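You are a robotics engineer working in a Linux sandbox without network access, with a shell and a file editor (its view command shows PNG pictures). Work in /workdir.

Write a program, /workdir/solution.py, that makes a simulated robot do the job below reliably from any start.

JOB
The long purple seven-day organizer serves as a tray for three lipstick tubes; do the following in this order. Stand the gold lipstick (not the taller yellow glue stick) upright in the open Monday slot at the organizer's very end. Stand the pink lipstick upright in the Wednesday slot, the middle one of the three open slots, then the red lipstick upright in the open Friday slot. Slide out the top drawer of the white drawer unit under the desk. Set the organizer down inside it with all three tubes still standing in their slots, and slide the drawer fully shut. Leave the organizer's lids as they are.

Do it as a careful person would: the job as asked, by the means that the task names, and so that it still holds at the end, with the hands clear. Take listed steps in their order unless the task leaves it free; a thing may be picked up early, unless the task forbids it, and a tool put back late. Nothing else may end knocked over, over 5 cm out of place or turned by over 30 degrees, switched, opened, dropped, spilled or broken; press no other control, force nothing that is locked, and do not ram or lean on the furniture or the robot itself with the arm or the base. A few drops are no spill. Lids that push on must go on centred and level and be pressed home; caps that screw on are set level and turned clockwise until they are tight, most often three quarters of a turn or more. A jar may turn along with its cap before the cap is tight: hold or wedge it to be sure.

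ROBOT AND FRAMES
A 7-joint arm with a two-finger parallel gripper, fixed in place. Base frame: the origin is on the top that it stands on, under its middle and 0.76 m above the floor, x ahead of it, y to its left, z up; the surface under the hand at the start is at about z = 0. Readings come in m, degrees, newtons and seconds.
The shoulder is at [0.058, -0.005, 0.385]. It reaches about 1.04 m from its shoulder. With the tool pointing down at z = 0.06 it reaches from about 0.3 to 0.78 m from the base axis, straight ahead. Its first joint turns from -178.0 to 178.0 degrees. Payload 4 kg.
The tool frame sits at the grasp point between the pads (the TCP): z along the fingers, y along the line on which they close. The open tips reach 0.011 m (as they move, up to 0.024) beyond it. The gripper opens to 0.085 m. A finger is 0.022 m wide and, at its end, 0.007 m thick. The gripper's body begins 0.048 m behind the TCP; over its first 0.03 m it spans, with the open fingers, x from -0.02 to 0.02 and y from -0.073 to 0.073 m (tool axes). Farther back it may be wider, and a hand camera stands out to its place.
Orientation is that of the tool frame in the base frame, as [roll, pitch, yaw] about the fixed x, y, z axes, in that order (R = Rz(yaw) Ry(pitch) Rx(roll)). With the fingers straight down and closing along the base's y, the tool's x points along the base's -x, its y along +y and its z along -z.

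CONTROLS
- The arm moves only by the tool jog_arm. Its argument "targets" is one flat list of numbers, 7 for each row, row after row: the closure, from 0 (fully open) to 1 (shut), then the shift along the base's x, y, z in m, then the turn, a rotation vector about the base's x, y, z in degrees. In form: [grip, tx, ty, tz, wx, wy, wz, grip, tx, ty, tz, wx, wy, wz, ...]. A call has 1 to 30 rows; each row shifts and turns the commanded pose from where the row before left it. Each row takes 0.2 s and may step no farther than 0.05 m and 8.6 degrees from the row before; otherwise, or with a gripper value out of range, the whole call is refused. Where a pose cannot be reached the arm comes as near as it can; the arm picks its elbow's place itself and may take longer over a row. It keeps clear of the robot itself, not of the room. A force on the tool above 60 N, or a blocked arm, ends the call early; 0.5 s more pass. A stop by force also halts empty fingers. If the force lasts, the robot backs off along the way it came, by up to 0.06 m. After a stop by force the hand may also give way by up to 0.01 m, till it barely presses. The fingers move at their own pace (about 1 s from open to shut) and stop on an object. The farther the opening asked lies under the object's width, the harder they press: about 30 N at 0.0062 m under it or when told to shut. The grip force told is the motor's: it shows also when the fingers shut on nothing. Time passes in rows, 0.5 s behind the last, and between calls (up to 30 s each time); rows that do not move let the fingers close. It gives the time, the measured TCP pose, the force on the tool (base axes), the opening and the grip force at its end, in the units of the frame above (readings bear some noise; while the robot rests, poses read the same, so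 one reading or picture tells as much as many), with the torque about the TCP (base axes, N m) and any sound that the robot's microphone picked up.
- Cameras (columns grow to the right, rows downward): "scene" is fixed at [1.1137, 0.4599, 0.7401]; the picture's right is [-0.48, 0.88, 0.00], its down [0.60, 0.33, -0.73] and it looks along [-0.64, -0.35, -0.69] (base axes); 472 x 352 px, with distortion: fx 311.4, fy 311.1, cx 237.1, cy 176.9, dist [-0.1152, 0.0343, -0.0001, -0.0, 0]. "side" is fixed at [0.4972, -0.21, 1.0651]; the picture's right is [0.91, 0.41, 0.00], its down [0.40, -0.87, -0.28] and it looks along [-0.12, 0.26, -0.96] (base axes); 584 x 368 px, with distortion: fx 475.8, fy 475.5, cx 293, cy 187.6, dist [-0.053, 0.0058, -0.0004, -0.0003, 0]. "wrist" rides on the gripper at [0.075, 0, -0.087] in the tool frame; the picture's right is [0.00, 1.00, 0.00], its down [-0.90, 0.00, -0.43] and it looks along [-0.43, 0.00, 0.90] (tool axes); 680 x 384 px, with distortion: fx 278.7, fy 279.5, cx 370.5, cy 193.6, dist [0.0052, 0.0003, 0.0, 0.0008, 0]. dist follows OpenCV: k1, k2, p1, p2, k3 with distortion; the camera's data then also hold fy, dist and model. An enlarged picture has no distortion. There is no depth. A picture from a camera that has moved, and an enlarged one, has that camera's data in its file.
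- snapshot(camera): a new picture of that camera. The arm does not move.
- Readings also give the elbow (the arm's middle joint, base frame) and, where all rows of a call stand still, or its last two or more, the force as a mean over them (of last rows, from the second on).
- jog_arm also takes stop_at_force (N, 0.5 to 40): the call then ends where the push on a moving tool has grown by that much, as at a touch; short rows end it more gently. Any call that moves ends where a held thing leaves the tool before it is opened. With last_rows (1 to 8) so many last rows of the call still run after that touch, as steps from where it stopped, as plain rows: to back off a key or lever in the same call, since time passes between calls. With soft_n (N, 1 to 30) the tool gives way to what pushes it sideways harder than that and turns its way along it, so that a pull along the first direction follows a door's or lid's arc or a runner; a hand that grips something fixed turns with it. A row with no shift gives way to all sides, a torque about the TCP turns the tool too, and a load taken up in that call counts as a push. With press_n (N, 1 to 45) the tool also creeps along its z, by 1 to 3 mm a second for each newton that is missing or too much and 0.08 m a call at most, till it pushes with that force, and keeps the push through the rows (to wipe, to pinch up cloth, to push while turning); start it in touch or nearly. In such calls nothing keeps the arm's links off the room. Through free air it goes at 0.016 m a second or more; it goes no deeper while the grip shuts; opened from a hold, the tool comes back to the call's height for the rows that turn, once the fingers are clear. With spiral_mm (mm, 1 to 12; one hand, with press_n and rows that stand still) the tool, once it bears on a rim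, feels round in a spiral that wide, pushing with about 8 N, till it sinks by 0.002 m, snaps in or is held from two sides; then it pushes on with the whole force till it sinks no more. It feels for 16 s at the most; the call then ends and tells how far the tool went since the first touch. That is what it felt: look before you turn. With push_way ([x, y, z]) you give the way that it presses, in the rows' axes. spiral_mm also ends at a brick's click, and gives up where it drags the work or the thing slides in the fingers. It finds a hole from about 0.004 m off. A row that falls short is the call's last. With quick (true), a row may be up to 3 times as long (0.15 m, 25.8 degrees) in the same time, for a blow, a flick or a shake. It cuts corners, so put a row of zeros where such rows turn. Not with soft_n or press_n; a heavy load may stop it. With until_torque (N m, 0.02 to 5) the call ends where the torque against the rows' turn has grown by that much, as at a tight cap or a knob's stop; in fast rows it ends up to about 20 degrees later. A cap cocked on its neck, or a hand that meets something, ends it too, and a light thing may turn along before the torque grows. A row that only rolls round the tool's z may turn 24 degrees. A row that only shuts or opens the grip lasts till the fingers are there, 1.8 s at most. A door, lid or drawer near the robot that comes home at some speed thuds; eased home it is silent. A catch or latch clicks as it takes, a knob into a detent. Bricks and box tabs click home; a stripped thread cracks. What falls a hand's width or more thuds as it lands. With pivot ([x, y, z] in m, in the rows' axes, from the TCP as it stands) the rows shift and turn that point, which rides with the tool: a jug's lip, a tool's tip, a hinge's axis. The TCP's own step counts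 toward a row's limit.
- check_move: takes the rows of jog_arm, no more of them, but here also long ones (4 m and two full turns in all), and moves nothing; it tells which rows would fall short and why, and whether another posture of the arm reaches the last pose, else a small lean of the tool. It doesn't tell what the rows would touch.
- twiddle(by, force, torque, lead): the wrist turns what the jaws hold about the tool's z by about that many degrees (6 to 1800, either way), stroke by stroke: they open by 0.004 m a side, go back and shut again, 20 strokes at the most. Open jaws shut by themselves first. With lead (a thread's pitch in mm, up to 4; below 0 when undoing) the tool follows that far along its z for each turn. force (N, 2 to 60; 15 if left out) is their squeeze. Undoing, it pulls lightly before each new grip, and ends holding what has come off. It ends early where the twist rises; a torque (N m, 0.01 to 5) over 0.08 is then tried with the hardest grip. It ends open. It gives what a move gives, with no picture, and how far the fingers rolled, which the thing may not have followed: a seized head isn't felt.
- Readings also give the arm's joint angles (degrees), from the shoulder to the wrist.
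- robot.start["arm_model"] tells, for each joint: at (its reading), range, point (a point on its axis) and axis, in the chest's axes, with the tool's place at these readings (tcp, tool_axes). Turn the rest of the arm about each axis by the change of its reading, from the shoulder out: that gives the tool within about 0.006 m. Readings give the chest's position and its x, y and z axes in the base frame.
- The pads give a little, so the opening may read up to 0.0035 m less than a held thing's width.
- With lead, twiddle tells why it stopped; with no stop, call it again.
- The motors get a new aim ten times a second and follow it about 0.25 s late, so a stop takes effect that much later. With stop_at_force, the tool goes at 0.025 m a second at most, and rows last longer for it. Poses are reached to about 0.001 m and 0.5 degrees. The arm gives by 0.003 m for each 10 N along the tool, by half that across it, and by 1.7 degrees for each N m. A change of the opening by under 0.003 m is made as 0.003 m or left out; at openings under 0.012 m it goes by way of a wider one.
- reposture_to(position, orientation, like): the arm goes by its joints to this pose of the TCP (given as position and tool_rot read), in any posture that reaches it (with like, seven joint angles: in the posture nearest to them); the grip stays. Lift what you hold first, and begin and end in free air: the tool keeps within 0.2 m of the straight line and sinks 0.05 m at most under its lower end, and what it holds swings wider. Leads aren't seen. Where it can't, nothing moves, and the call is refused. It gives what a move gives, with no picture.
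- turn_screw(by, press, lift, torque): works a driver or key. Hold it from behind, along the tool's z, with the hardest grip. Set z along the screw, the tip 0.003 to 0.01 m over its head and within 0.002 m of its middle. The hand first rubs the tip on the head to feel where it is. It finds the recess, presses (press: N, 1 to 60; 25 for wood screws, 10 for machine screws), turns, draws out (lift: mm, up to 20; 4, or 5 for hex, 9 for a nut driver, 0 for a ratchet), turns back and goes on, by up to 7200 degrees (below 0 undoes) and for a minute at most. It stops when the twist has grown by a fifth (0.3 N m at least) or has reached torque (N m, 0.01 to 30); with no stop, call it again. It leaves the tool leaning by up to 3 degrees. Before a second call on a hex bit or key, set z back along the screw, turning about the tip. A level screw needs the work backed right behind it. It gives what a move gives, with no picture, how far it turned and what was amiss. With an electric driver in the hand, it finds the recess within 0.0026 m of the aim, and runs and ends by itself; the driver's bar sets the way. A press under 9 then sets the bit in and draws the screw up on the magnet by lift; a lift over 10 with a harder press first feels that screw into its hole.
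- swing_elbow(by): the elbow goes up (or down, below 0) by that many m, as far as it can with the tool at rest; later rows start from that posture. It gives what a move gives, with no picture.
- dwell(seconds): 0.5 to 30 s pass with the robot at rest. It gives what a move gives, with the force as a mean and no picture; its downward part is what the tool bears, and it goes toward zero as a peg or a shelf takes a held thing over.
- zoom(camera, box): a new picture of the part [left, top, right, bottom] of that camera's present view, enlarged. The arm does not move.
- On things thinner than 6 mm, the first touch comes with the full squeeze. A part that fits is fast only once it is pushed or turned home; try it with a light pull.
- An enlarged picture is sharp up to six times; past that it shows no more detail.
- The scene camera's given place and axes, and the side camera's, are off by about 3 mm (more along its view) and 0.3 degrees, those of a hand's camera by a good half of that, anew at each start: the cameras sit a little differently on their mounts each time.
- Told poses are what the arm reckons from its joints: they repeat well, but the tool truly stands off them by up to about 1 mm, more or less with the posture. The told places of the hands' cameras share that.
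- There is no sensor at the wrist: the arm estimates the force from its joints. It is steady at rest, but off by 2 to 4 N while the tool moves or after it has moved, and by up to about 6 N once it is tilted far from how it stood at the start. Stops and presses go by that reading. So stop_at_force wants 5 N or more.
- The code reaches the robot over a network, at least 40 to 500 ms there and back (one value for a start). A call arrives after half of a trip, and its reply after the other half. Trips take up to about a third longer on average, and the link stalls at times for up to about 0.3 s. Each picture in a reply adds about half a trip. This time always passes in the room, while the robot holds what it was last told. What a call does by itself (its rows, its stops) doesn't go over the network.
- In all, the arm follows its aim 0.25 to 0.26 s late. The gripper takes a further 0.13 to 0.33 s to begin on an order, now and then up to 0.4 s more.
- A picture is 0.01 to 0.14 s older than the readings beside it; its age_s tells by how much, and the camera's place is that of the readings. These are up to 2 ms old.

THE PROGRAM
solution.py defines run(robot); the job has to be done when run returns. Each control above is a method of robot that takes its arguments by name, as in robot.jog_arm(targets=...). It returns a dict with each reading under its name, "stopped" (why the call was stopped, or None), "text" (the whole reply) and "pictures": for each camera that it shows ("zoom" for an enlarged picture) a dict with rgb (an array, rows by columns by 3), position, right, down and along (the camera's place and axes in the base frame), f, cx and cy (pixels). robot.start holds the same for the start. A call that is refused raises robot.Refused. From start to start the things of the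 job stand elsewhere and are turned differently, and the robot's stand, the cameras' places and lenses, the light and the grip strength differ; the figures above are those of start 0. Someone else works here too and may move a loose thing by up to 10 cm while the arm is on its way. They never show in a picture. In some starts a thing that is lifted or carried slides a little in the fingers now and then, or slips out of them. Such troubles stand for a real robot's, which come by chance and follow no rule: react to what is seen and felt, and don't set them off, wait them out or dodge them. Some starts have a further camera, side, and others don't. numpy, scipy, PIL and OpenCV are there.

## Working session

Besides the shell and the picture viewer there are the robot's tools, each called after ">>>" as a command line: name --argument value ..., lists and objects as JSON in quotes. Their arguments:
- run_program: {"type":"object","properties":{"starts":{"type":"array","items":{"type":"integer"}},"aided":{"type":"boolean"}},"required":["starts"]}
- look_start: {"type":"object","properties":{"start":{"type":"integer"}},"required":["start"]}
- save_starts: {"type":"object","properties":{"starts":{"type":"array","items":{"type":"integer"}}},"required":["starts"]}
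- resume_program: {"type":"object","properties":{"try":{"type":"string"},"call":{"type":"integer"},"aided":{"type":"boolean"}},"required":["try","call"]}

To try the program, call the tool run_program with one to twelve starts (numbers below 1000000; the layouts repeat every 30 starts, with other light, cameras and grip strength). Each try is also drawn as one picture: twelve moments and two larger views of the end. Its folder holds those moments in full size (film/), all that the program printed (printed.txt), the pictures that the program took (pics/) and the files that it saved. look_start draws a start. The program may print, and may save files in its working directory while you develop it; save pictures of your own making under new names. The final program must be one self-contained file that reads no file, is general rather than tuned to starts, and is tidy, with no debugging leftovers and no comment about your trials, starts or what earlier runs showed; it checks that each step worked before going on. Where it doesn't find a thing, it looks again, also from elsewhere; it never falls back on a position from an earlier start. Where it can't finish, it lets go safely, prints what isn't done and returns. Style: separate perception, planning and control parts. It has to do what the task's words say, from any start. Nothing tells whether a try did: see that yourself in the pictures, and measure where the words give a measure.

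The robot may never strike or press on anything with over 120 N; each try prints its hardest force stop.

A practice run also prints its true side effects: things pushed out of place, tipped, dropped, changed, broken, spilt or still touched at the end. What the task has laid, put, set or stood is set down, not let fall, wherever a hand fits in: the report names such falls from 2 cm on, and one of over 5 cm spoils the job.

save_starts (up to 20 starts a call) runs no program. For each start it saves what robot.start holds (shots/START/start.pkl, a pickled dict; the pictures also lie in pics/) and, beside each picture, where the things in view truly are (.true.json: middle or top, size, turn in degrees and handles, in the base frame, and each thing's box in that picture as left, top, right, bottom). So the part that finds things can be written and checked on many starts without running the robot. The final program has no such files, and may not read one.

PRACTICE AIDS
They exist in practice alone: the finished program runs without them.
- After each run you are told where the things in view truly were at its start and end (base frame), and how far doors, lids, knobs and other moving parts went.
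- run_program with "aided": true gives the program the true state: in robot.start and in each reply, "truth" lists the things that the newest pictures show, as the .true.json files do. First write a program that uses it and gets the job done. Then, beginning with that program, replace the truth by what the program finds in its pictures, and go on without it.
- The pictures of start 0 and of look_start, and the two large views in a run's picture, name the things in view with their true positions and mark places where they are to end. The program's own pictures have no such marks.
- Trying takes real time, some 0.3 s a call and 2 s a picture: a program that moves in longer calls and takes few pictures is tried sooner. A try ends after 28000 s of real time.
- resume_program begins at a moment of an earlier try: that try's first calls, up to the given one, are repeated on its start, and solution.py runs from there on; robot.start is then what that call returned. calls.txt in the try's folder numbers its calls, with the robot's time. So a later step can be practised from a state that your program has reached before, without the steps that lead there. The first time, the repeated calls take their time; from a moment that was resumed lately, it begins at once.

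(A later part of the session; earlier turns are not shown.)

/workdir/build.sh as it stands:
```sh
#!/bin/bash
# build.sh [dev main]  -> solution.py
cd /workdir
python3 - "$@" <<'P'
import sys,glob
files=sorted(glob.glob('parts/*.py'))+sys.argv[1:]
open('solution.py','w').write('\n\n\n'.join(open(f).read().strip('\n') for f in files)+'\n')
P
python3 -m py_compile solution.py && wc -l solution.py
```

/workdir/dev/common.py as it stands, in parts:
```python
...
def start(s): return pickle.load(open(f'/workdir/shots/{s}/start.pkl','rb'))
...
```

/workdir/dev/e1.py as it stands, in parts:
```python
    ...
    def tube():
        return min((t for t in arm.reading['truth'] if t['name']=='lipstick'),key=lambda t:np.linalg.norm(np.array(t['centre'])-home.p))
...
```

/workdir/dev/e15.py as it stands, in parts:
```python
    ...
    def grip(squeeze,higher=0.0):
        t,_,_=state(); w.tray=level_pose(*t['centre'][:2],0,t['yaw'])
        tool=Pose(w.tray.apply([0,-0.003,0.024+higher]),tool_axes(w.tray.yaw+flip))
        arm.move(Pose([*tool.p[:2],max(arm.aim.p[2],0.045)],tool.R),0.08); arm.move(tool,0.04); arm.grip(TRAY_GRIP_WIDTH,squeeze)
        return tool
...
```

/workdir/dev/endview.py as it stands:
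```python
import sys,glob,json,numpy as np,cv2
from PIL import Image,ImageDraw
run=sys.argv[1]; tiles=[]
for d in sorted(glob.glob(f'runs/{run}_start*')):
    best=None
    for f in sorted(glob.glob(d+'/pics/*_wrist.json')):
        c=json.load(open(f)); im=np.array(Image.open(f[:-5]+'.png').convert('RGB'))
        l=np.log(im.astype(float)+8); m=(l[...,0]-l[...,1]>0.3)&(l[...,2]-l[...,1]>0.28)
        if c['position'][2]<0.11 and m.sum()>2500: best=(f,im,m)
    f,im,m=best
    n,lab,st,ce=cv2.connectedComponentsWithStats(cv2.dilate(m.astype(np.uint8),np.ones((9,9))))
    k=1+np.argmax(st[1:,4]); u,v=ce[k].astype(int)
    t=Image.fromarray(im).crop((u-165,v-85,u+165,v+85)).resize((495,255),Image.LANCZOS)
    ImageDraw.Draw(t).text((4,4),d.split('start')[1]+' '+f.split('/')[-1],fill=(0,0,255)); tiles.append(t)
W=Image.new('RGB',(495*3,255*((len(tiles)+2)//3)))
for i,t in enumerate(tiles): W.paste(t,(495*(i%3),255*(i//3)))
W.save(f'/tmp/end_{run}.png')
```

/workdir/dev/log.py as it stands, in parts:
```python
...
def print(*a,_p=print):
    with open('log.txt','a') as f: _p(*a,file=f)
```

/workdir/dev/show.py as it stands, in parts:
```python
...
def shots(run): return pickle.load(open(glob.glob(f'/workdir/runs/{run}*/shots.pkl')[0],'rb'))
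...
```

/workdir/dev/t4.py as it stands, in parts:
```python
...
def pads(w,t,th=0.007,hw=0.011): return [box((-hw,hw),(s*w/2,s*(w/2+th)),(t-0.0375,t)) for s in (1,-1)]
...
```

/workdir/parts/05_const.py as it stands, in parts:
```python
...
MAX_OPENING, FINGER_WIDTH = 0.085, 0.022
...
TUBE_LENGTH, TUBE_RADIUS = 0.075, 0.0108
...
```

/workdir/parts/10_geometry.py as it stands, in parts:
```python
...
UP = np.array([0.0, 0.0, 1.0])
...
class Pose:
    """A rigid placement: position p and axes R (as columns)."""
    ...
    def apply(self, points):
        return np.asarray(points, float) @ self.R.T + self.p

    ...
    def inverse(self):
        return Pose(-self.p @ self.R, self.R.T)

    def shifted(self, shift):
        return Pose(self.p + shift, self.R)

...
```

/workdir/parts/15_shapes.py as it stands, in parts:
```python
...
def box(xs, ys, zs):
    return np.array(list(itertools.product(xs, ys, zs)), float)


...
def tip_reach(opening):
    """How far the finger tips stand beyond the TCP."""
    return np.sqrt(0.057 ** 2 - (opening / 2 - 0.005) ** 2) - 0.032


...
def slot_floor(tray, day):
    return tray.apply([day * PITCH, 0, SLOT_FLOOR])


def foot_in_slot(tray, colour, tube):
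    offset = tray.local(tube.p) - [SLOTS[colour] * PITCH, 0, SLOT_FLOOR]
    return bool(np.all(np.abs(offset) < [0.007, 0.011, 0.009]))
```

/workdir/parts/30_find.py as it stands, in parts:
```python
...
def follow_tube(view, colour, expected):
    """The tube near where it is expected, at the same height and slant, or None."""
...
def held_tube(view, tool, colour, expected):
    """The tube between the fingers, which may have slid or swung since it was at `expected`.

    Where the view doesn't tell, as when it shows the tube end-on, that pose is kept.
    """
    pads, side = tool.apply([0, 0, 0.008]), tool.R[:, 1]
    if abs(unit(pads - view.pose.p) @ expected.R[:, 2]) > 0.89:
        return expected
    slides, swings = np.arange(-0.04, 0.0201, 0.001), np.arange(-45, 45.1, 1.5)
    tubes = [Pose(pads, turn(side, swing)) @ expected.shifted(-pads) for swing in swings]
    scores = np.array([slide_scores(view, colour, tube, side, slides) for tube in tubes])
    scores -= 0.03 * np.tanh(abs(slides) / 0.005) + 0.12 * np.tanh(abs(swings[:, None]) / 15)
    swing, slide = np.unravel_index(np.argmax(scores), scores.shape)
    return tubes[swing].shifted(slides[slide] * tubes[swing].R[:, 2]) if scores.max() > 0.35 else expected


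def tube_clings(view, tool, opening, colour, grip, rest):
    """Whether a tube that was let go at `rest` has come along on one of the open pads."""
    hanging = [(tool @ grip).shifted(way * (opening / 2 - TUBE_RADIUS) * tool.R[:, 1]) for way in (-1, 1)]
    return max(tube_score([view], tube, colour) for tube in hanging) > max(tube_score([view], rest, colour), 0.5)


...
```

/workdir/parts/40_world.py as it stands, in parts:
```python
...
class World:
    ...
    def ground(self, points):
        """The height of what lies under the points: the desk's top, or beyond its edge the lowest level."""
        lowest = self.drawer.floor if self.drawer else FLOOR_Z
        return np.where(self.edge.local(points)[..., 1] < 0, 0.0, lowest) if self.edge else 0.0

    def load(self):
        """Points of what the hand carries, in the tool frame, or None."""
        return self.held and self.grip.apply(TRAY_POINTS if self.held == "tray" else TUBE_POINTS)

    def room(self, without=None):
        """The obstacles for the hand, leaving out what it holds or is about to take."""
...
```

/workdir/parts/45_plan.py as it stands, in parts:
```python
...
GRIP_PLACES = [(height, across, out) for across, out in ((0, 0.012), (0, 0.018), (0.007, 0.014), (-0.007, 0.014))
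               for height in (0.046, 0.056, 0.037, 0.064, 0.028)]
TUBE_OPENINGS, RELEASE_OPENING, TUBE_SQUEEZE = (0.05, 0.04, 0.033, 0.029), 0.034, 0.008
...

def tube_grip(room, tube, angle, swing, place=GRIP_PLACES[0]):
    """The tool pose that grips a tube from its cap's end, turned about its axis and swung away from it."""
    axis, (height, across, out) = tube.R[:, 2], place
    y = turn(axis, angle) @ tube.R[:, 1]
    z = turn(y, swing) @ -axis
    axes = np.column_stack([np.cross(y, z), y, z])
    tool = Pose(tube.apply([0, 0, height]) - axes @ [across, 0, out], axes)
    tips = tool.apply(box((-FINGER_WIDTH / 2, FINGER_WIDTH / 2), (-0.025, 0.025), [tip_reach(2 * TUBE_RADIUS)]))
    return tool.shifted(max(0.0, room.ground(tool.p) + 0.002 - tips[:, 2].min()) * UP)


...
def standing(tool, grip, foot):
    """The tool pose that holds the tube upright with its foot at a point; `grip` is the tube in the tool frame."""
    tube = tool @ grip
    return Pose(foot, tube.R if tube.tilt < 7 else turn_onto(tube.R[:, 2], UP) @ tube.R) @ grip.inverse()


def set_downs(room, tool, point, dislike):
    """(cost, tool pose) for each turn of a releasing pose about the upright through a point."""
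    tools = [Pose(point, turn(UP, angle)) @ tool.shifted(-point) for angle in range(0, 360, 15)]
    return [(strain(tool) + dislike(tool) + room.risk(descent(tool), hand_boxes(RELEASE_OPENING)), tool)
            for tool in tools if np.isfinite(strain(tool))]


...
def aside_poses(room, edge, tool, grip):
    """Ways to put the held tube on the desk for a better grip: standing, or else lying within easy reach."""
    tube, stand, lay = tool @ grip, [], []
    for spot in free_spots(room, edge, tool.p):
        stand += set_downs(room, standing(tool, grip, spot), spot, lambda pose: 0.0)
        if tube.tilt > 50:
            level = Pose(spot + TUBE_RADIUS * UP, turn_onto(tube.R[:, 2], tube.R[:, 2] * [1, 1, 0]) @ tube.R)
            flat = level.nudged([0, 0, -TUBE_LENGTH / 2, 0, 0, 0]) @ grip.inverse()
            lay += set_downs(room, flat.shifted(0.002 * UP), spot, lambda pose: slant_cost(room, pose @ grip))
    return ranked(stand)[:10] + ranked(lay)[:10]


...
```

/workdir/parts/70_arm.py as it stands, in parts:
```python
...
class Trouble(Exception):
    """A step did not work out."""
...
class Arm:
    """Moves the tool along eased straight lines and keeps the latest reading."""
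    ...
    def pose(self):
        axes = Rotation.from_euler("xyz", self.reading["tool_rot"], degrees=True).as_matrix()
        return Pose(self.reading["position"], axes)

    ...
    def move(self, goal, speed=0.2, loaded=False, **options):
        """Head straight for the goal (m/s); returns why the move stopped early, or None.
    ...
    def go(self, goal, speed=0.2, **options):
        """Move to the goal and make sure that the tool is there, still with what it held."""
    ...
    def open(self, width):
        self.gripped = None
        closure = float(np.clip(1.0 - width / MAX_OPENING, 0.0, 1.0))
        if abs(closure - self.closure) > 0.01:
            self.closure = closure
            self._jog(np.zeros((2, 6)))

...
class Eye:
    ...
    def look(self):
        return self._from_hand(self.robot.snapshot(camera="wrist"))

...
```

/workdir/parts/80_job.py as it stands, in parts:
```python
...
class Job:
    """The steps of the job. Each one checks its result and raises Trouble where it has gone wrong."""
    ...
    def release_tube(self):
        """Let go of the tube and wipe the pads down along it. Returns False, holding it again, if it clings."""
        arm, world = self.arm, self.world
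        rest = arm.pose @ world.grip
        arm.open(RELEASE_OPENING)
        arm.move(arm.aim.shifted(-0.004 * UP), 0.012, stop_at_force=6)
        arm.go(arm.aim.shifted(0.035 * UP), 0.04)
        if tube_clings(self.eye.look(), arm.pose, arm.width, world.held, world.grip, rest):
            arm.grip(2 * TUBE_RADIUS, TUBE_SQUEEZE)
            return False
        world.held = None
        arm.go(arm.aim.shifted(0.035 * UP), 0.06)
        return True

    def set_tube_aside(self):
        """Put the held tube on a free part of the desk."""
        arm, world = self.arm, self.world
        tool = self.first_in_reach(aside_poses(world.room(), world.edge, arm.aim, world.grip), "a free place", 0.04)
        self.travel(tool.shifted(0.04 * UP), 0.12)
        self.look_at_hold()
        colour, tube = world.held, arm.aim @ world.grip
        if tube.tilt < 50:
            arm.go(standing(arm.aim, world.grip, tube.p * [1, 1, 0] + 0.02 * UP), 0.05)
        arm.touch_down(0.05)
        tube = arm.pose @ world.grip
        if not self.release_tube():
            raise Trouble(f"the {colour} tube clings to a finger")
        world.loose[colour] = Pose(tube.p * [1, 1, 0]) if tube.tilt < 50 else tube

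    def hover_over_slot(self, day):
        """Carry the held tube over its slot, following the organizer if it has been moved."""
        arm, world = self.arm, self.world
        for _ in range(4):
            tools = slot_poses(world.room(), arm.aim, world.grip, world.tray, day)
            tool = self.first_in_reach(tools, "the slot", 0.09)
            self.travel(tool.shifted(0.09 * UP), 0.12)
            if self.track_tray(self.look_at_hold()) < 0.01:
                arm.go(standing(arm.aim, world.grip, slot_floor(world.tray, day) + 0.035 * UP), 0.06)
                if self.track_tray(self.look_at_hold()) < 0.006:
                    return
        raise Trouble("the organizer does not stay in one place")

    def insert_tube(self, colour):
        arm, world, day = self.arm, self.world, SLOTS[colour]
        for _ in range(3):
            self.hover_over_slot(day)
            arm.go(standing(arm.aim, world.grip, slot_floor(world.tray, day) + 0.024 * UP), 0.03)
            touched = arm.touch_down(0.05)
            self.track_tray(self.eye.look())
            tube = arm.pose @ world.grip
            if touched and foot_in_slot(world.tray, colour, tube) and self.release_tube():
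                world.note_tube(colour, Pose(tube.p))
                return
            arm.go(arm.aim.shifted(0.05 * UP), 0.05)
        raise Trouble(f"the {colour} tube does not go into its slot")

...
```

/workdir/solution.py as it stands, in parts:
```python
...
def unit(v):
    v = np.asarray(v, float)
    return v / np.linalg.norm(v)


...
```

```bash
cd /workdir && python3 - <<'P'
def sub(f,a,b):
    s=open(f).read(); assert s.count(a)==1,(f,a,s.count(a)); open(f,'w').write(s.replace(a,b))
sub('parts/30_find.py','''    """Whether a tube that was let go at `rest` has come along on one of the open pads."""
    hanging = [(tool @ grip).shifted(way * (opening / 2 - TUBE_RADIUS) * tool.R[:, 1]) for way in (-1, 1)]
''','''    """Whether a tube that was let go at about `rest` has come along on one of the open pads."""
    hanging = [(tool @ grip).shifted(way * (opening / 2 - TUBE_RADIUS) * tool.R[:, 1]) for way in (-1, 1)]
    rest = follow_tube(view, colour, rest) or rest
''')
sub('parts/80_job.py','''        """Let go of the tube and wipe the pads down along it. Returns False, holding it again, if it clings."""
        arm, world = self.arm, self.world
        rest = arm.pose @ world.grip
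        arm.open(RELEASE_OPENING)
        arm.move(arm.aim.shifted(-0.004 * UP), 0.012, stop_at_force=6)
        arm.go(arm.aim.shifted(0.035 * UP), 0.04)
        if tube_clings(self.eye.look(), arm.pose, arm.width, world.held, world.grip, rest):
            arm.grip(2 * TUBE_RADIUS, TUBE_SQUEEZE)
            return False
        world.held = None
        arm.go(arm.aim.shifted(0.035 * UP), 0.06)
        return True
''','''        """Let go of the tube and wipe the pads down along it, again if it comes up with one of them."""
        arm, world = self.arm, self.world
        rest, wiped = arm.pose @ world.grip, arm.aim.shifted(-0.004 * UP)
        arm.open(RELEASE_OPENING)
        for _ in range(3):
            arm.move(wiped, 0.012, stop_at_force=6)
            arm.go(wiped.shifted(0.035 * UP), 0.04)
            if not tube_clings(self.eye.look(), arm.pose, arm.width, world.held, world.grip, rest):
                break
        world.held = None
        arm.go(arm.aim.shifted(0.035 * UP), 0.06)
''')
sub('parts/80_job.py','''        if not self.release_tube():
            raise Trouble(f"the {colour} tube clings to a finger")
''','''        self.release_tube()
''')
sub('parts/80_job.py','''            if touched and foot_in_slot(world.tray, colour, tube) and self.release_tube():
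''','''            if touched and foot_in_slot(world.tray, colour, tube):
                self.release_tube()
''')
sub('parts/80_job.py','''    def hover_over_slot(self, day):
        """Carry the held tube over its slot, following the organizer if it has been moved."""
''','''    def lower_tube(self, day, height):
        """Bring the held tube upright, with its foot at a height over the floor of a slot."""
        arm, world = self.arm, self.world
        arm.go(standing(arm.aim, world.grip, slot_floor(world.tray, day) + height * UP), 0.025, stop_at_force=8)

    def hover_over_slot(self, day):
        """Carry the held tube over its slot, following the organizer if it has been moved."""
''')
sub('parts/80_job.py','''                arm.go(standing(arm.aim, world.grip, slot_floor(world.tray, day) + 0.035 * UP), 0.06)
''','''                self.lower_tube(day, 0.035)
''')
sub('parts/80_job.py','''            arm.go(standing(arm.aim, world.grip, slot_floor(world.tray, day) + 0.024 * UP), 0.03)
''','''            self.lower_tube(day, 0.024)
''')
sub('parts/45_plan.py','''def tube_grip(room, tube, angle, swing, place=GRIP_PLACES[0]):
''','''def off_ground(room, tool):
    """The tool pose, raised as far as the finger tips need to clear the ground when they hold a tube."""
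    tips = tool.apply(box((-FINGER_WIDTH / 2, FINGER_WIDTH / 2), (-0.025, 0.025), [tip_reach(2 * TUBE_RADIUS)]))
    return tool.shifted(max(0.0, room.ground(tool.p) + 0.002 - tips[:, 2].min()) * UP)


def tube_grip(room, tube, angle, swing, place=GRIP_PLACES[0]):
''')
sub('parts/45_plan.py','''    tool = Pose(tube.apply([0, 0, height]) - axes @ [across, 0, out], axes)
    tips = tool.apply(box((-FINGER_WIDTH / 2, FINGER_WIDTH / 2), (-0.025, 0.025), [tip_reach(2 * TUBE_RADIUS)]))
    return tool.shifted(max(0.0, room.ground(tool.p) + 0.002 - tips[:, 2].min()) * UP)
''','''    return off_ground(room, Pose(tube.apply([0, 0, height]) - axes @ [across, 0, out], axes))
''')
sub('parts/45_plan.py','''            lay += set_downs(room, flat.shifted(0.002 * UP), spot, lambda''','''            lay += set_downs(room, off_ground(room, flat), spot, lambda''')
P
cat > dev/e17.py <<'P'
def run(robot):
    job=Job(robot); arm,w=job.arm,job.world
    arm.closure=1-0.0096/0.085; w.held='red'; w.grip=arm.pose.inverse()@Pose([*arm.pose.p[:2],0.004])
    om=Arm.move; n=[0]
    def mv(self,g,s=0.2,**o):
        n[0]+=1
        return None if n[0]==1 else om(self,g,s,**o)
    Arm.move=mv
    oc=tube_clings
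    def tc(*a):
        x=oc(*a); r=robot.snapshot(camera='wrist')
        print('clings',x,[t['centre']+[t['tilt']] for t in r['truth'] if t['name'] in('lipstick','pill organizer')]); return x
    globals()['tube_clings']=tc
    job.release_tube()
P
./build.sh dev/e17.py; sed -n 86,91p runs/013_start1/calls.txt
```

```text
1827 solution.py
86 151.6 s snapshot
87 153.9 s jog_arm
88 157.9 s jog_arm
89 158.3 s snapshot
90 160.1 s jog_arm
91 160.5 s snapshot
```

>>> resume_program --try "012_start1" --call 89 --aided true

```text
refused: try: one of 063_start1507, 063_start1511, 063_start1510, 063_start1505, 063_start1513, 063_start1516, 063_start1501, 063_start1509, 063_start1518, 063_start1503, 063_start1514, 064_start1514
```

```bash
cd /workdir && sed -i "s/w.held='red'/w.held='pink'; job.eye.offset=np.array([0.0001,0.0025,0.0003])/" dev/e17.py && ./build.sh dev/e17.py
```

```text
1827 solution.py
```

>>> resume_program --try "063_start1514" --call 68 --aided true

```text
start 1514: the program ran to its end; ended at 122 s after 9 calls; force stops 0; side effects: none; picture: runs/065_start1514/film.png
truly, at the start (base frame, m): lipstick middle [0.44, -0.05, 0.033], turned 0.0 degrees; pill organizer Monday cell top [0.574, 0.099, 0.004], turned -20.0 degrees; lipstick middle [0.6, -0.06, 0.033], turned 0.0 degrees; pill organizer Wednesday cell top [0.633, 0.078, 0.004], turned -20.0 degrees; lipstick middle [0.42, 0.04, 0.033], turned 0.0 degrees; pill organizer Friday cell top [0.691, 0.058, 0.004], turned -20.0 degrees; desk top drawer middle [0.715, -0.13, -0.171], slid to 0.0 (shut 0.0, open 0.447); pill organizer middle [0.662, 0.068, 0.01], turned -20.0 degrees; pill organizer monday lid middle [0.586, 0.131, 0.039], turned to 125.0 degrees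 (shut 0.0, open 125.0); lipstick cap middle [0.42, 0.04, 0.052], turned 0.0 degrees
truly, at the end (base frame, m): lipstick middle [0.578, 0.1, 0.037], turned 75.0 degrees; pill organizer Monday cell top [0.574, 0.099, 0.004], turned -20.0 degrees; lipstick middle [0.637, 0.084, 0.037], turned -75.0 degrees; pill organizer Wednesday cell top [0.633, 0.078, 0.004], turned -20.0 degrees; lipstick middle [0.42, 0.04, 0.033], turned 0.0 degrees; pill organizer Friday cell top [0.691, 0.058, 0.004], turned -20.0 degrees; desk top drawer middle [0.715, -0.13, -0.171], slid to 0.0 (shut 0.0, open 0.447); pill organizer middle [0.662, 0.068, 0.01], turned -20.0 degrees; lipstick cap middle [0.637, 0.084, 0.056], turned -75.0 degrees; lipstick cap middle [0.578, 0.1, 0.056], turned 75.0 degrees; pill organizer wednesday lid middle [0.644, 0.11, 0.039], turned to 125.0 degrees (shut 0.0, open 125.0); pill organizer thursday lid middle [0.661, 0.065, 0.022], turned to -0.0 degrees (shut 0.0, open 125.0); pill organizer tuesday lid middle [0.603, 0.086, 0.022], turned to -0.0 degrees (shut 0.0, open 125.0); pill organizer friday lid middle [0.703, 0.09, 0.039], turned to 125.0 degrees (shut 0.0, open 125.0); pill organizer monday lid middle [0.586, 0.131, 0.039], turned to 125.0 degrees (shut 0.0, open 125.0); pill organizer saturday lid middle [0.72, 0.044, 0.022], turned to -0.0 degrees (shut 0.0, open 125.0)
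truly, parts that move: desk top drawer slides from 0 (shut) to 447 (open) mm: 0 at the start, 0 to 0 on the way, 0 at the end; pill organizer monday lid turns from 0 (shut) to 125 (open) degrees: 125 at the start, 125 to 125 on the way, 125 at the end; pill organizer wednesday lid turns from 0 (shut) to 125 (open) degrees: 125 at the start, 125 to 125 on the way, 125 at the end; pill organizer tuesday lid turns from 0 (shut) to 125 (open) degrees: -0 at the start, -0 to -0 on the way, -0 at the end; pill organizer friday lid turns from 0 (shut) to 125 (open) degrees: 125 at the start, 125 to 125 on the way, 125 at the end; pill organizer thursday lid turns from 0 (shut) to 125 (open) degrees: -0 at the start, -0 to -0 on the way, -0 at the end; pill organizer saturday lid turns from 0 (shut) to 125 (open) degrees: -0 at the start, -0 to -0 on the way, -0 at the end; seal embosser lever turns from 0 (shut) to 7 (open) degrees: -0 at the start, -0 to -0 on the way, -0 at the end
clings True [[0.578, 0.1, 0.037, 0], [0.639, 0.081, 0.069, 4], [0.42, 0.04, 0.033, 0], [0.662, 0.068, 0.01, 0]]
clings False [[0.578, 0.1, 0.037, 0], [0.637, 0.084, 0.037, 0], [0.42, 0.04, 0.033, 0], [0.662, 0.068, 0.01, 0]]
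```

```bash
cd /workdir && cat > dev/cams.py <<'P'
_oi2=Job.__init__
def _init2(self,r):
    r.start['pictures']={'wrist':None,'scene':None,'side':None}; _oi2(self,r)
Job.__init__=_init2
P
./build.sh dev/cams.py dev/wrap.py
```

```text
1884 solution.py
```

>>> resume_program --try "063_start1514" --call 90

```text
start 1514: the program ran to its end; ended at 664 s after 300 calls; force stops 0; side effects: none; picture: runs/066_start1514/film.png
truly, at the start (base frame, m): lipstick middle [0.44, -0.05, 0.033], turned 0.0 degrees; pill organizer Monday cell top [0.574, 0.099, 0.004], turned -20.0 degrees; lipstick middle [0.6, -0.06, 0.033], turned 0.0 degrees; pill organizer Wednesday cell top [0.633, 0.078, 0.004], turned -20.0 degrees; lipstick middle [0.42, 0.04, 0.033], turned 0.0 degrees; pill organizer Friday cell top [0.691, 0.058, 0.004], turned -20.0 degrees; desk top drawer middle [0.715, -0.13, -0.171], slid to 0.0 (shut 0.0, open 0.447); pill organizer middle [0.662, 0.068, 0.01], turned -20.0 degrees; pill organizer monday lid middle [0.586, 0.131, 0.039], turned to 125.0 degrees (shut 0.0, open 125.0); lipstick cap middle [0.42, 0.04, 0.052], turned 0.0 degrees
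truly, at the end (base frame, m): lipstick middle [0.523, -0.032, -0.169], turned 126.0 degrees; desk top drawer middle [0.715, -0.13, -0.171], slid to 0.0 (shut 0.0, open 0.447); pill organizer middle [0.616, -0.032, -0.196], turned 1.0 degrees; pill organizer wednesday lid middle [0.584, 0.002, -0.167], turned to 124.9 degrees (shut 0.0, open 125.0); pill organizer monday lid middle [0.522, 0.001, -0.167], turned to 124.9 degrees (shut 0.0, open 125.0); pill organizer friday lid middle [0.646, 0.003, -0.167], turned to 124.9 degrees (shut 0.0, open 125.0); lipstick cap middle [0.581, -0.026, -0.151], turned -54.0 degrees; lipstick cap middle [0.523, -0.032, -0.151], turned 126.0 degrees; lipstick cap middle [0.648, -0.031, -0.151], turned 83.0 degrees; eraser middle [0.82, 0.01, 0.006], turned -150.0 degrees; crumpled paper middle [0.869, 0.076, 0.023], turned 40.0 degrees; pill organizer tuesday lid middle [0.554, -0.036, -0.184], turned to -0.0 degrees (shut 0.0, open 125.0); pill organizer thursday lid middle [0.616, -0.035, -0.184], turned to -0.0 degrees (shut 0.0, open 125.0); pill organizer saturday lid middle [0.678, -0.034, -0.184], turned to -0.0 degrees (shut 0.0, open 125.0); pill organizer sunday lid middle [0.709, -0.034, -0.184], turned to -0.0 degrees (shut 0.0, open 125.0); blank coaster middle [0.67, -0.14, 0.003], turned 0.0 degrees
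truly, parts that move: desk top drawer slides from 0 (shut) to 447 (open) mm: 0 at the start, 0 to 299.4 on the way, 0 at the end; pill organizer monday lid turns from 0 (shut) to 125 (open) degrees: 125 at the start, 124.9 to 125 on the way, 124.9 at the end; pill organizer wednesday lid turns from 0 (shut) to 125 (open) degrees: 125 at the start, 124.8 to 125 on the way, 124.9 at the end; pill organizer thursday lid turns from 0 (shut) to 125 (open) degrees: -0 at the start, -0 to -0 on the way, -0 at the end; pill organizer tuesday lid turns from 0 (shut) to 125 (open) degrees: -0 at the start, -0 to -0 on the way, -0 at the end; pill organizer friday lid turns from 0 (shut) to 125 (open) degrees: 125 at the start, 124.8 to 125 on the way, 124.9 at the end; pill organizer saturday lid turns from 0 (shut) to 125 (open) degrees: -0 at the start, -0 to -0 on the way, -0 at the end; pill organizer sunday lid turns from 0 (shut) to 125 (open) degrees: 0 at the start, 0 to 0 on the way, -0 at the end
Trouble: the gold tube is not where it was
The job is done.
```

```bash
cd /workdir && n=$(grep -n "set_tube_aside" runs/066_start1514/log.txt | head -1 | cut -d: -f1); sed -n "$((n-2)),$((n+42))p" runs/066_start1514/log.txt | grep -v PIC | grep -v "straighten\|survey\|REPOST" | sed 's/ \[[-0-9, ]*\] *$//' | cut -c1-135; cp -r parts old/parts_066
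```

```text
    held_tube ['gold'] ([576.0, 96.5, 63.8] y-123.0 t88.4) 0.2s
209 set_tube_aside<seat_tube 2 [0.5508, 0.0546, 0.0889] [180, -32, 58] F [-1, -2, 0] w 0.0213 27
213 set_tube_aside<seat_tube 16 [0.5181, 0.0055, 0.0897] [-180, 57, 103] F [1, 1, 0] w 0.0213 27
    held_tube ['gold'] ([520.3, -4.3, 39.8] y-76.9 t0.2) 0.1s
214 set_tube_aside<seat_tube 4 [0.5169, 0.0054, 0.0684] [-180, 57, 103] F [0, 1, -1] w 0.0213 27
217 set_tube_aside<seat_tube_NEAR9 23 [0.5173, 0.0057, 0.0511] [-180, 57, 103] F [0, 1, 3] w 0.0213 28 [33, 70, 0, 95, 63, 63, 15] ['st
219 release_tube<set_tube_aside 2 [0.5173, 0.0057, 0.0511] [-180, 57, 103] F [0, 1, 2] w 0.0346 0
220 release_tube<set_tube_aside 4 [0.5174, 0.0058, 0.0474] [-180, 57, 103] F [1, 0, 1] w 0.0338 0
222 release_tube<set_tube_aside 7 [0.5174, 0.005, 0.0819] [-180, 57, 103] F [-1, 1, -1] w 0.0346 0
    follow_tube ['gold'] None 0.1s
    tube_clings ['gold'] False 0.1s
224 release_tube<set_tube_aside 5 [0.5168, 0.0057, 0.1168] [-180, 57, 103] F [0, 1, -1] w 0.0346 0
236 hover_over_tube<take_tube 2 [0.5001, 0.005, 0.3504] [-180, 0, 1] F [0, 0, -1] w 0.0505 0
237 hover_over_tube<take_tube 2 [0.5189, -0.0042, 0.349] [-180, 0, 0] F [-1, -1, 0] w 0.0502 0
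239 hover_over_tube<take_tube 8 [0.519, -0.0037, 0.1188] [180, 0, 0] F [-2, 0, -1] w 0.0502 0
    follow_tube ['gold'] None 0.2s
## Trouble: the gold tube is not where it was
243 let_go<recover 6 [0.5203, -0.0034, 0.1608] [180, 0, 0] F [-1, -1, 0] w 0.0505 0
252 look_at<inspect_tray 11 [0.654, 0.0659, 0.3492] [-180, 0, 68] F [0, 0, 0] w 0.0502 0
254 look_at<inspect_tray 7 [0.6538, 0.0669, 0.1528] [180, 0, 68] F [-1, -1, -1] w 0.0502 0
    find_tray  ([658.5, 75.7, -0.0] y-21.8 t0.0) 0.5s
    tube_in_slot ['gold'] None 0.1s
    tube_in_slot ['pink'] ([628.2, 94.1, 4.0] y-21.8 t0.0) 0.1s
```

```bash
cd /workdir && grep "find_tube \['gold\|cap_first\|held_tube \['gold\|follow_tube \['gold\|set_tube_aside<\|take_tube<seat.* 6 " runs/066_start1514/log.txt | sed 's/ F \[.*//' | cut -c1-110 | head -32; cd dev && python3 - <<'P'
from r1 import *
S=pickle.load(open('/workdir/runs/066_start1514/shots.pkl','rb'))
ids=[i for i,s in enumerate(S) if any(k in s['tag'] for k in('take_tube','set_tube_aside'))][:6]
ims=[cv2.imdecode(S[i]['pic']['png'],1)[60:384,170:570] for i in ids]
Image.fromarray(np.vstack([np.hstack(ims[:3]),np.hstack(ims[3:])])).save('/tmp/a.png'); print(ids)
P
```

```text
    find_tube ['gold'] ([539.9, 32.9, 10.8] y0.0 t90.0) 1.9s
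    find_tube ['gold'] ([541.3, 33.6, 16.3] y64.9 t73.4) 2.1s
    cap_first ['gold'] ([579.2, 94.7, 37.6] y58.2 t106.5) 0.0s
    follow_tube ['gold'] ([577.8, 97.8, 37.6] y58.2 t106.5) 0.1s
206 take_tube<seat_tube 6 [0.5503, 0.0553, 0.0753] [180, -32, 58]
    held_tube ['gold'] ([576.0, 96.5, 63.8] y-123.0 t88.4) 0.2s
209 set_tube_aside<seat_tube 2 [0.5508, 0.0546, 0.0889] [180, -32, 58]
213 set_tube_aside<seat_tube 16 [0.5181, 0.0055, 0.0897] [-180, 57, 103]
    held_tube ['gold'] ([520.3, -4.3, 39.8] y-76.9 t0.2) 0.1s
214 set_tube_aside<seat_tube 4 [0.5169, 0.0054, 0.0684] [-180, 57, 103]
217 set_tube_aside<seat_tube_NEAR9 23 [0.5173, 0.0057, 0.0511] [-180, 57, 103]
    follow_tube ['gold'] None 0.1s
    follow_tube ['gold'] None 0.2s
    find_tube ['gold'] ([522.3, -87.2, 10.8] y0.0 t90.0) 1.6s
    find_tube ['gold'] ([521.6, -87.2, 10.8] y0.0 t90.0) 1.1s
    cap_first ['gold'] ([506.8, -13.4, 9.5] y-78.8 t89.3) 0.0s
    follow_tube ['gold'] ([507.3, -13.6, 9.5] y-78.8 t89.3) 0.1s
309 take_tube<seat_tube 6 [0.5165, -0.062, 0.069] [-180, -14, 101]
    held_tube ['gold'] ([506.9, -14.0, 48.4] y-78.9 t88.9) 0.2s
316 set_tube_aside<seat_tube 25 [0.5719, -0.0197, 0.0708] [-180, -15, -64]
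    held_tube ['gold'] ([593.9, -64.7, 50.1] y120.1 t88.7) 0.2s
322 set_tube_aside<seat_tube 23 [0.5717, -0.0203, 0.0292] [-180, -15, -64]
    follow_tube ['gold'] ([593.3, -64.6, 8.5] y120.1 t88.7) 0.1s
    follow_tube ['gold'] ([593.7, -64.8, 8.5] y120.1 t88.7) 0.1s
355 take_tube<seat_tube 6 [0.5702, -0.0155, 0.0682] [-180, -44, -64]
    held_tube ['gold'] ([594.3, -64.3, 49.3] y120.2 t88.6) 0.1s
358 set_tube_aside<seat_tube 4 [0.5695, -0.0158, 0.0942] [-180, -44, -64]
362 set_tube_aside<seat_tube 17 [0.5273, -0.0167, 0.0945] [-180, 45, -4]
    held_tube ['gold'] ([509.8, -15.3, 39.7] y176.3 t0.2) 0.1s
364 set_tube_aside<seat_tube 4 [0.5279, -0.0174, 0.0739] [-180, 45, -4]
366 set_tube_aside<seat_tube 23 [0.528, -0.017, 0.0552] [180, 45, -4]
    follow_tube ['gold'] ([513.6, -16.3, 0.4] y176.3 t0.3) 0.1s
[9, 10, 11, 12, 13, 22]
```

View /tmp/a.png

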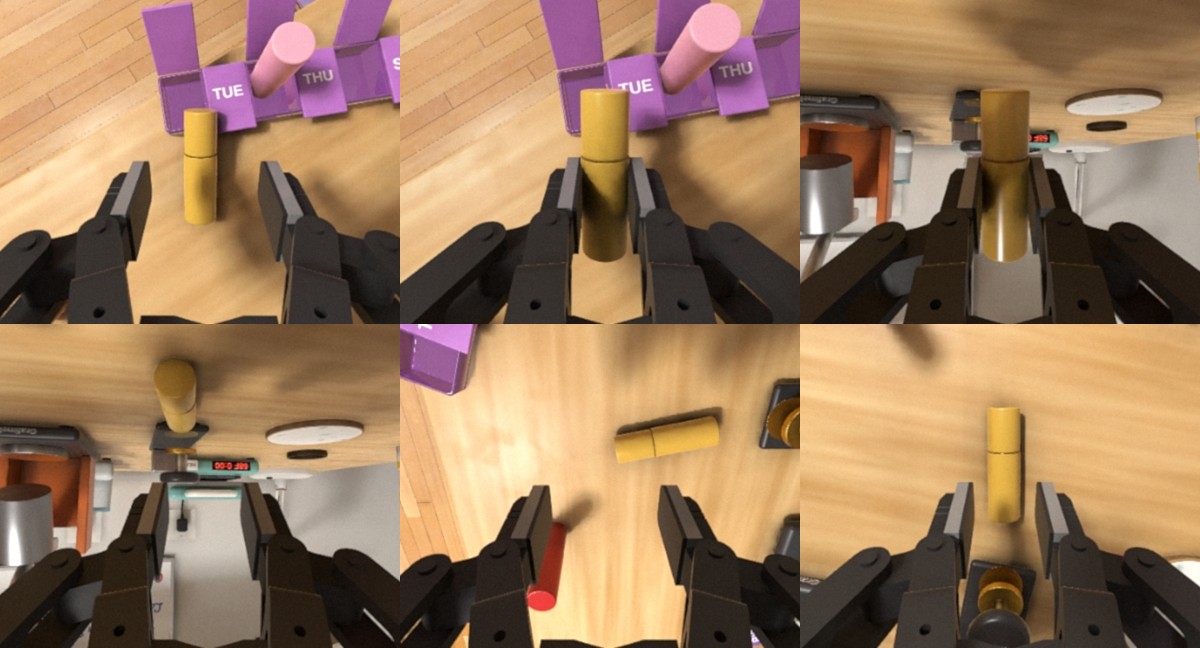

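```bash
cd /workdir && python3 - <<'P'
def sub(f,a,b):
    s=open(f).read(); assert s.count(a)==1,(f,a,s.count(a)); open(f,'w').write(s.replace(a,b))
sub('parts/30_find.py',"as when it shows the tube end-on, that pose is kept.","as when it shows the tube end-on or from its foot, that pose is kept.")
sub('parts/30_find.py',"    if abs(unit(pads - view.pose.p) @ expected.R[:, 2]) > 0.89:","    if not -0.89 < unit(pads - view.pose.p) @ expected.R[:, 2] < 0.2:")
P
./build.sh && awk 'length>120' solution.py | wc -l; md5sum solution.py; cp solution.py old/solution_067.py; cp -r parts old/parts_067; python3 dev/endview.py 063 2>&1 | tail -1
```

```text
1811 solution.py
0
ff965b09da68d6672c06b6af184a4015  solution.py
TypeError: cannot unpack non-iterable NoneType object
```

>>> run_program --starts '[1819,1822,1824,1825,1827,1829,1814,1817,1821,1806,1812,1800]'

```text
start 1819: the program ran to its end; ended at 379 s after 214 calls; force stops 0; side effects: none; picture: runs/067_start1819/film.png
truly, at the start (base frame, m): lipstick middle [0.49, -0.05, 0.033], turned 0.0 degrees; pill organizer Monday cell top [0.533, 0.004, 0.004], turned 16.0 degrees; lipstick middle [0.65, -0.06, 0.033], turned 0.0 degrees; pill organizer Wednesday cell top [0.592, 0.021, 0.004], turned 16.0 degrees; lipstick middle [0.47, 0.04, 0.033], turned 0.0 degrees; pill organizer Friday cell top [0.652, 0.039, 0.004], turned 16.0 degrees; desk top drawer middle [0.765, -0.13, -0.171], slid to 0.0 (shut 0.0, open 0.447); pill organizer middle [0.622, 0.03, 0.01], turned 16.0 degrees; pill organizer wednesday lid middle [0.583, 0.054, 0.039], turned to 125.0 degrees (shut 0.0, open 125.0); pill organizer monday lid middle [0.523, 0.037, 0.039], turned to 125.0 degrees (shut 0.0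, open 125.0); lipstick cap middle [0.47, 0.04, 0.052], turned 0.0 degrees; lipstick cap middle [0.49, -0.05, 0.052], turned 0.0 degrees; pill organizer friday lid middle [0.642, 0.071, 0.039], turned to 125.0 degrees (shut 0.0, open 125.0); pill organizer tuesday lid middle [0.563, 0.01, 0.022], turned to -0.0 degrees (shut 0.0, open 125.0); pill organizer thursday lid middle [0.623, 0.027, 0.022], turned to -0.0 degrees (shut 0.0, open 125.0); lipstick cap middle [0.65, -0.06, 0.052], turned 0.0 degrees
truly, at the end (base frame, m): lipstick middle [0.575, -0.032, -0.169], turned -90.0 degrees; lipstick middle [0.637, -0.031, -0.169], turned -91.0 degrees; lipstick middle [0.697, -0.03, -0.169], turned -91.0 degrees; desk top drawer middle [0.765, -0.13, -0.171], slid to -0.0 (shut 0.0, open 0.447); pill organizer middle [0.667, -0.031, -0.196], turned 0.0 degrees; pill organizer wednesday lid middle [0.636, 0.003, -0.167], turned to 125.0 degrees (shut 0.0, open 125.0); pill organizer monday lid middle [0.574, 0.003, -0.167], turned to 125.0 degrees (shut 0.0, open 125.0); pill organizer friday lid middle [0.698, 0.003, -0.167], turned to 125.0 degrees (shut 0.0, open 125.0); lipstick cap middle [0.637, -0.031, -0.151], turned -91.0 degrees; lipstick cap middle [0.575, -0.032, -0.151], turned -90.0 degrees; lipstick cap middle [0.697, -0.03, -0.151], turned -91.0 degrees; eraser middle [0.87, 0.01, 0.006], turned -150.0 degrees; crumpled paper middle [0.919, 0.076, 0.023], turned 40.0 degrees; pill organizer tuesday lid middle [0.605, -0.034, -0.184], turned to -0.0 degrees (shut 0.0, open 125.0); pill organizer thursday lid middle [0.667, -0.034, -0.184], turned to -0.0 degrees (shut 0.0, open 125.0); pill organizer saturday lid middle [0.729, -0.034, -0.184], turned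 to -0.0 degrees (shut 0.0, open 125.0)
truly, parts that move: desk top drawer slides from 0 (shut) to 447 (open) mm: 0 at the start, 0 to 297.7 on the way, -0 at the end; pill organizer wednesday lid turns from 0 (shut) to 125 (open) degrees: 125 at the start, 125 to 125 on the way, 125 at the end; pill organizer monday lid turns from 0 (shut) to 125 (open) degrees: 125 at the start, 125 to 125 on the way, 125 at the end; pill organizer friday lid turns from 0 (shut) to 125 (open) degrees: 125 at the start, 125 to 125 on the way, 125 at the end; pill organizer tuesday lid turns from 0 (shut) to 125 (open) degrees: -0 at the start, -0 to -0 on the way, -0 at the end; pill organizer thursday lid turns from 0 (shut) to 125 (open) degrees: -0 at the start, -0 to 1.1 on the way, -0 at the end; badge press lever turns from 0 (shut) to 21 (open) degrees: -0 at the start, -0 to -0 on the way, -0 at the end; pill organizer saturday lid turns from 0 (shut) to 125 (open) degrees: -0 at the start, -0 to -0 on the way, -0 at the end
The job is done.

start 1822: the program ran to its end; ended at 346 s after 204 calls; force stops 0; side effects: none; picture: runs/067_start1822/film.png
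truly, at the start (base frame, m): lipstick middle [0.44, -0.05, 0.033], turned 0.0 degrees; pill organizer Monday cell top [0.55, 0.138, 0.004], turned -99.0 degrees; lipstick middle [0.6, -0.06, 0.033], turned 0.0 degrees; pill organizer Wednesday cell top [0.541, 0.077, 0.004], turned -99.0 degrees; lipstick middle [0.42, 0.04, 0.033], turned 0.0 degrees; pill organizer Friday cell top [0.531, 0.015, 0.004], turned -99.0 degrees; desk top drawer middle [0.715, -0.13, -0.171], slid to 0.0 (shut 0.0, open 0.447); pill organizer middle [0.536, 0.046, 0.01], turned -99.0 degrees; pill organizer monday lid middle [0.584, 0.133, 0.039], turned to 125.0 degrees (shut 0.0, open 125.0); pill organizer wednesday lid middle [0.574, 0.072, 0.039], turned to 125.0 degrees (shut 0.0, open 125.0); pill organizer tuesday lid middle [0.542, 0.108, 0.022], turned to -0.0 degrees (shut 0.0, open 125.0); lipstick cap middle [0.42, 0.04, 0.052], turned 0.0 degrees; pill organizer thursday lid middle [0.533, 0.046, 0.022], turned to -0.0 degrees (shut 0.0, open 125.0); pill organizer friday lid middle [0.565, 0.01, 0.039], turned to 125.0 degrees (shut 0.0, open 125.0); pill organizer saturday lid middle [0.524, -0.015, 0.022], turned to -0.0 degrees (shut 0.0, open 125.0); lipstick cap middle [0.44, -0.05, 0.052], turned 0.0 degrees
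truly, at the end (base frame, m): lipstick middle [0.707, -0.031, -0.169], turned -96.0 degrees; lipstick middle [0.647, -0.031, -0.169], turned -96.0 degrees; lipstick middle [0.584, -0.032, -0.169], turned -96.0 degrees; desk top drawer middle [0.715, -0.13, -0.171], slid to 0.0 (shut 0.0, open 0.447); pill organizer middle [0.615, -0.031, -0.196], turned -180.0 degrees; lipstick cap middle [0.584, -0.032, -0.151], turned -96.0 degrees; lipstick cap middle [0.647, -0.031, -0.151], turned -96.0 degrees; eraser middle [0.82, 0.01, 0.006], turned -150.0 degrees; pill organizer saturday lid middle [0.553, -0.028, -0.184], turned to -0.0 degrees (shut 0.0, open 125.0); crumpled paper middle [0.869, 0.076, 0.023], turned 40.0 degrees; pill organizer thursday lid middle [0.615, -0.028, -0.184], turned to -0.0 degrees (shut 0.0, open 125.0); pill organizer sunday lid middle [0.522, -0.028, -0.184], turned to -0.0 degrees (shut 0.0, open 125.0); lipstick cap middle [0.707, -0.031, -0.151], turned -96.0 degrees; pill organizer tuesday lid middle [0.677, -0.027, -0.184], turned to -0.0 degrees (shut 0.0, open 125.0); pill organizer friday lid middle [0.584, -0.065, -0.167], turned to 125.0 degrees (shut 0.0, open 125.0); pill organizer wednesday lid middle [0.646, -0.065, -0.167], turned to 125.0 degrees (shut 0.0, open 125.0)
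truly, parts that move: desk top drawer slides from 0 (shut) to 447 (open) mm: 0 at the start, 0 to 300.9 on the way, 0 at the end; pill organizer monday lid turns from 0 (shut) to 125 (open) degrees: 125 at the start, 125 to 125 on the way, 125 at the end; pill organizer wednesday lid turns from 0 (shut) to 125 (open) degrees: 125 at the start, 125 to 125 on the way, 125 at the end; pill organizer tuesday lid turns from 0 (shut) to 125 (open) degrees: -0 at the start, -0 to -0 on the way, -0 at the end; pill organizer thursday lid turns from 0 (shut) to 125 (open) degrees: -0 at the start, -0 to 0.7 on the way, -0 at the end; pill organizer friday lid turns from 0 (shut) to 125 (open) degrees: 125 at the start, 125 to 125 on the way, 125 at the end; pill organizer saturday lid turns from 0 (shut) to 125 (open) degrees: -0 at the start, -0 to -0 on the way, -0 at the end; badge press lever turns from 0 (shut) to 21 (open) degrees: -0 at the start, -0 to -0 on the way, -0 at the end
The job is done.

start 1824: the program ran to its end; ended at 370 s after 204 calls; force stops 0; side effects: none; picture: runs/067_start1824/film.png
truly, at the start (base frame, m): lipstick middle [0.39, -0.05, 0.033], turned 0.0 degrees; pill organizer Monday cell top [0.612, 0.044, 0.004], turned 162.0 degrees; lipstick middle [0.55, -0.06, 0.033], turned 0.0 degrees; pill organizer Wednesday cell top [0.553, 0.063, 0.004], turned 162.0 degrees; lipstick middle [0.37, 0.04, 0.033], turned 0.0 degrees; pill organizer Friday cell top [0.495, 0.083, 0.004], turned 162.0 degrees; desk top drawer middle [0.665, -0.13, -0.171], slid to 0.0 (shut 0.0, open 0.447); pill organizer middle [0.524, 0.073, 0.01], turned 162.0 degrees; pill organizer sunday lid middle [0.436, 0.105, 0.022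], turned to -0.0 degrees (shut 0.0, open 125.0); pill organizer saturday lid middle [0.466, 0.095, 0.022], turned to -0.0 degrees (shut 0.0, open 125.0); lipstick cap middle [0.37, 0.04, 0.052], turned 0.0 degrees; pill organizer friday lid middle [0.484, 0.05, 0.039], turned to 125.0 degrees (shut 0.0, open 125.0); pill organizer thursday lid middle [0.525, 0.076, 0.022], turned to -0.0 degrees (shut 0.0, open 125.0); pill organizer wednesday lid middle [0.543, 0.031, 0.039], turned to 125.0 degrees (shut 0.0, open 125.0); pill organizer tuesday lid middle [0.584, 0.057, 0.022], turned to -0.0 degrees (shut 0.0, open 125.0)
truly, at the end (base frame, m): lipstick middle [0.657, -0.03, -0.169], turned 48.0 degrees; lipstick middle [0.596, -0.032, -0.169], turned 93.0 degrees; desk top drawer middle [0.665, -0.13, -0.171], slid to 0.0 (shut 0.0, open 0.447); pill organizer middle [0.564, -0.031, -0.196], turned -180.0 degrees; lipstick cap middle [0.532, -0.031, -0.151], turned 123.0 degrees; lipstick cap middle [0.596, -0.032, -0.151], turned 93.0 degrees; eraser middle [0.77, 0.01, 0.006], turned -150.0 degrees; pill organizer saturday lid middle [0.502, -0.028, -0.184], turned to -0.0 degrees (shut 0.0, open 125.0); crumpled paper middle [0.819, 0.076, 0.023], turned 40.0 degrees; pill organizer thursday lid middle [0.564, -0.028, -0.184], turned to -0.0 degrees (shut 0.0, open 125.0); pill organizer sunday lid middle [0.471, -0.029, -0.184], turned to -0.0 degrees (shut 0.0, open 125.0); lipstick cap middle [0.657, -0.03, -0.151], turned 48.0 degrees; pill organizer tuesday lid middle [0.626, -0.028, -0.184], turned to -0.0 degrees (shut 0.0, open 125.0); pill organizer friday lid middle [0.533, -0.065, -0.167], turned to 125.0 degrees (shut 0.0, open 125.0); pill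 organizer wednesday lid middle [0.595, -0.065, -0.167], turned to 125.0 degrees (shut 0.0, open 125.0); pill organizer monday lid middle [0.657, -0.064, -0.167], turned to 125.0 degrees (shut 0.0, open 125.0)
truly, parts that move: desk top drawer slides from 0 (shut) to 447 (open) mm: 0 at the start, 0 to 300 on the way, 0 at the end; pill organizer sunday lid turns from 0 (shut) to 125 (open) degrees: -0 at the start, -0 to -0 on the way, -0 at the end; pill organizer saturday lid turns from 0 (shut) to 125 (open) degrees: -0 at the start, -0 to -0 on the way, -0 at the end; pill organizer friday lid turns from 0 (shut) to 125 (open) degrees: 125 at the start, 125 to 125 on the way, 125 at the end; pill organizer thursday lid turns from 0 (shut) to 125 (open) degrees: -0 at the start, -0 to -0 on the way, -0 at the end; pill organizer wednesday lid turns from 0 (shut) to 125 (open) degrees: 125 at the start, 125 to 125 on the way, 125 at the end; pill organizer tuesday lid turns from 0 (shut) to 125 (open) degrees: -0 at the start, -0 to -0 on the way, -0 at the end; badge press lever turns from 0 (shut) to 21 (open) degrees: -0 at the start, -0 to -0 on the way, -0 at the end
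The job is done.

start 1825: the program ran to its end; ended at 366 s after 205 calls; force stops 0; side effects: none; picture: runs/067_start1825/film.png
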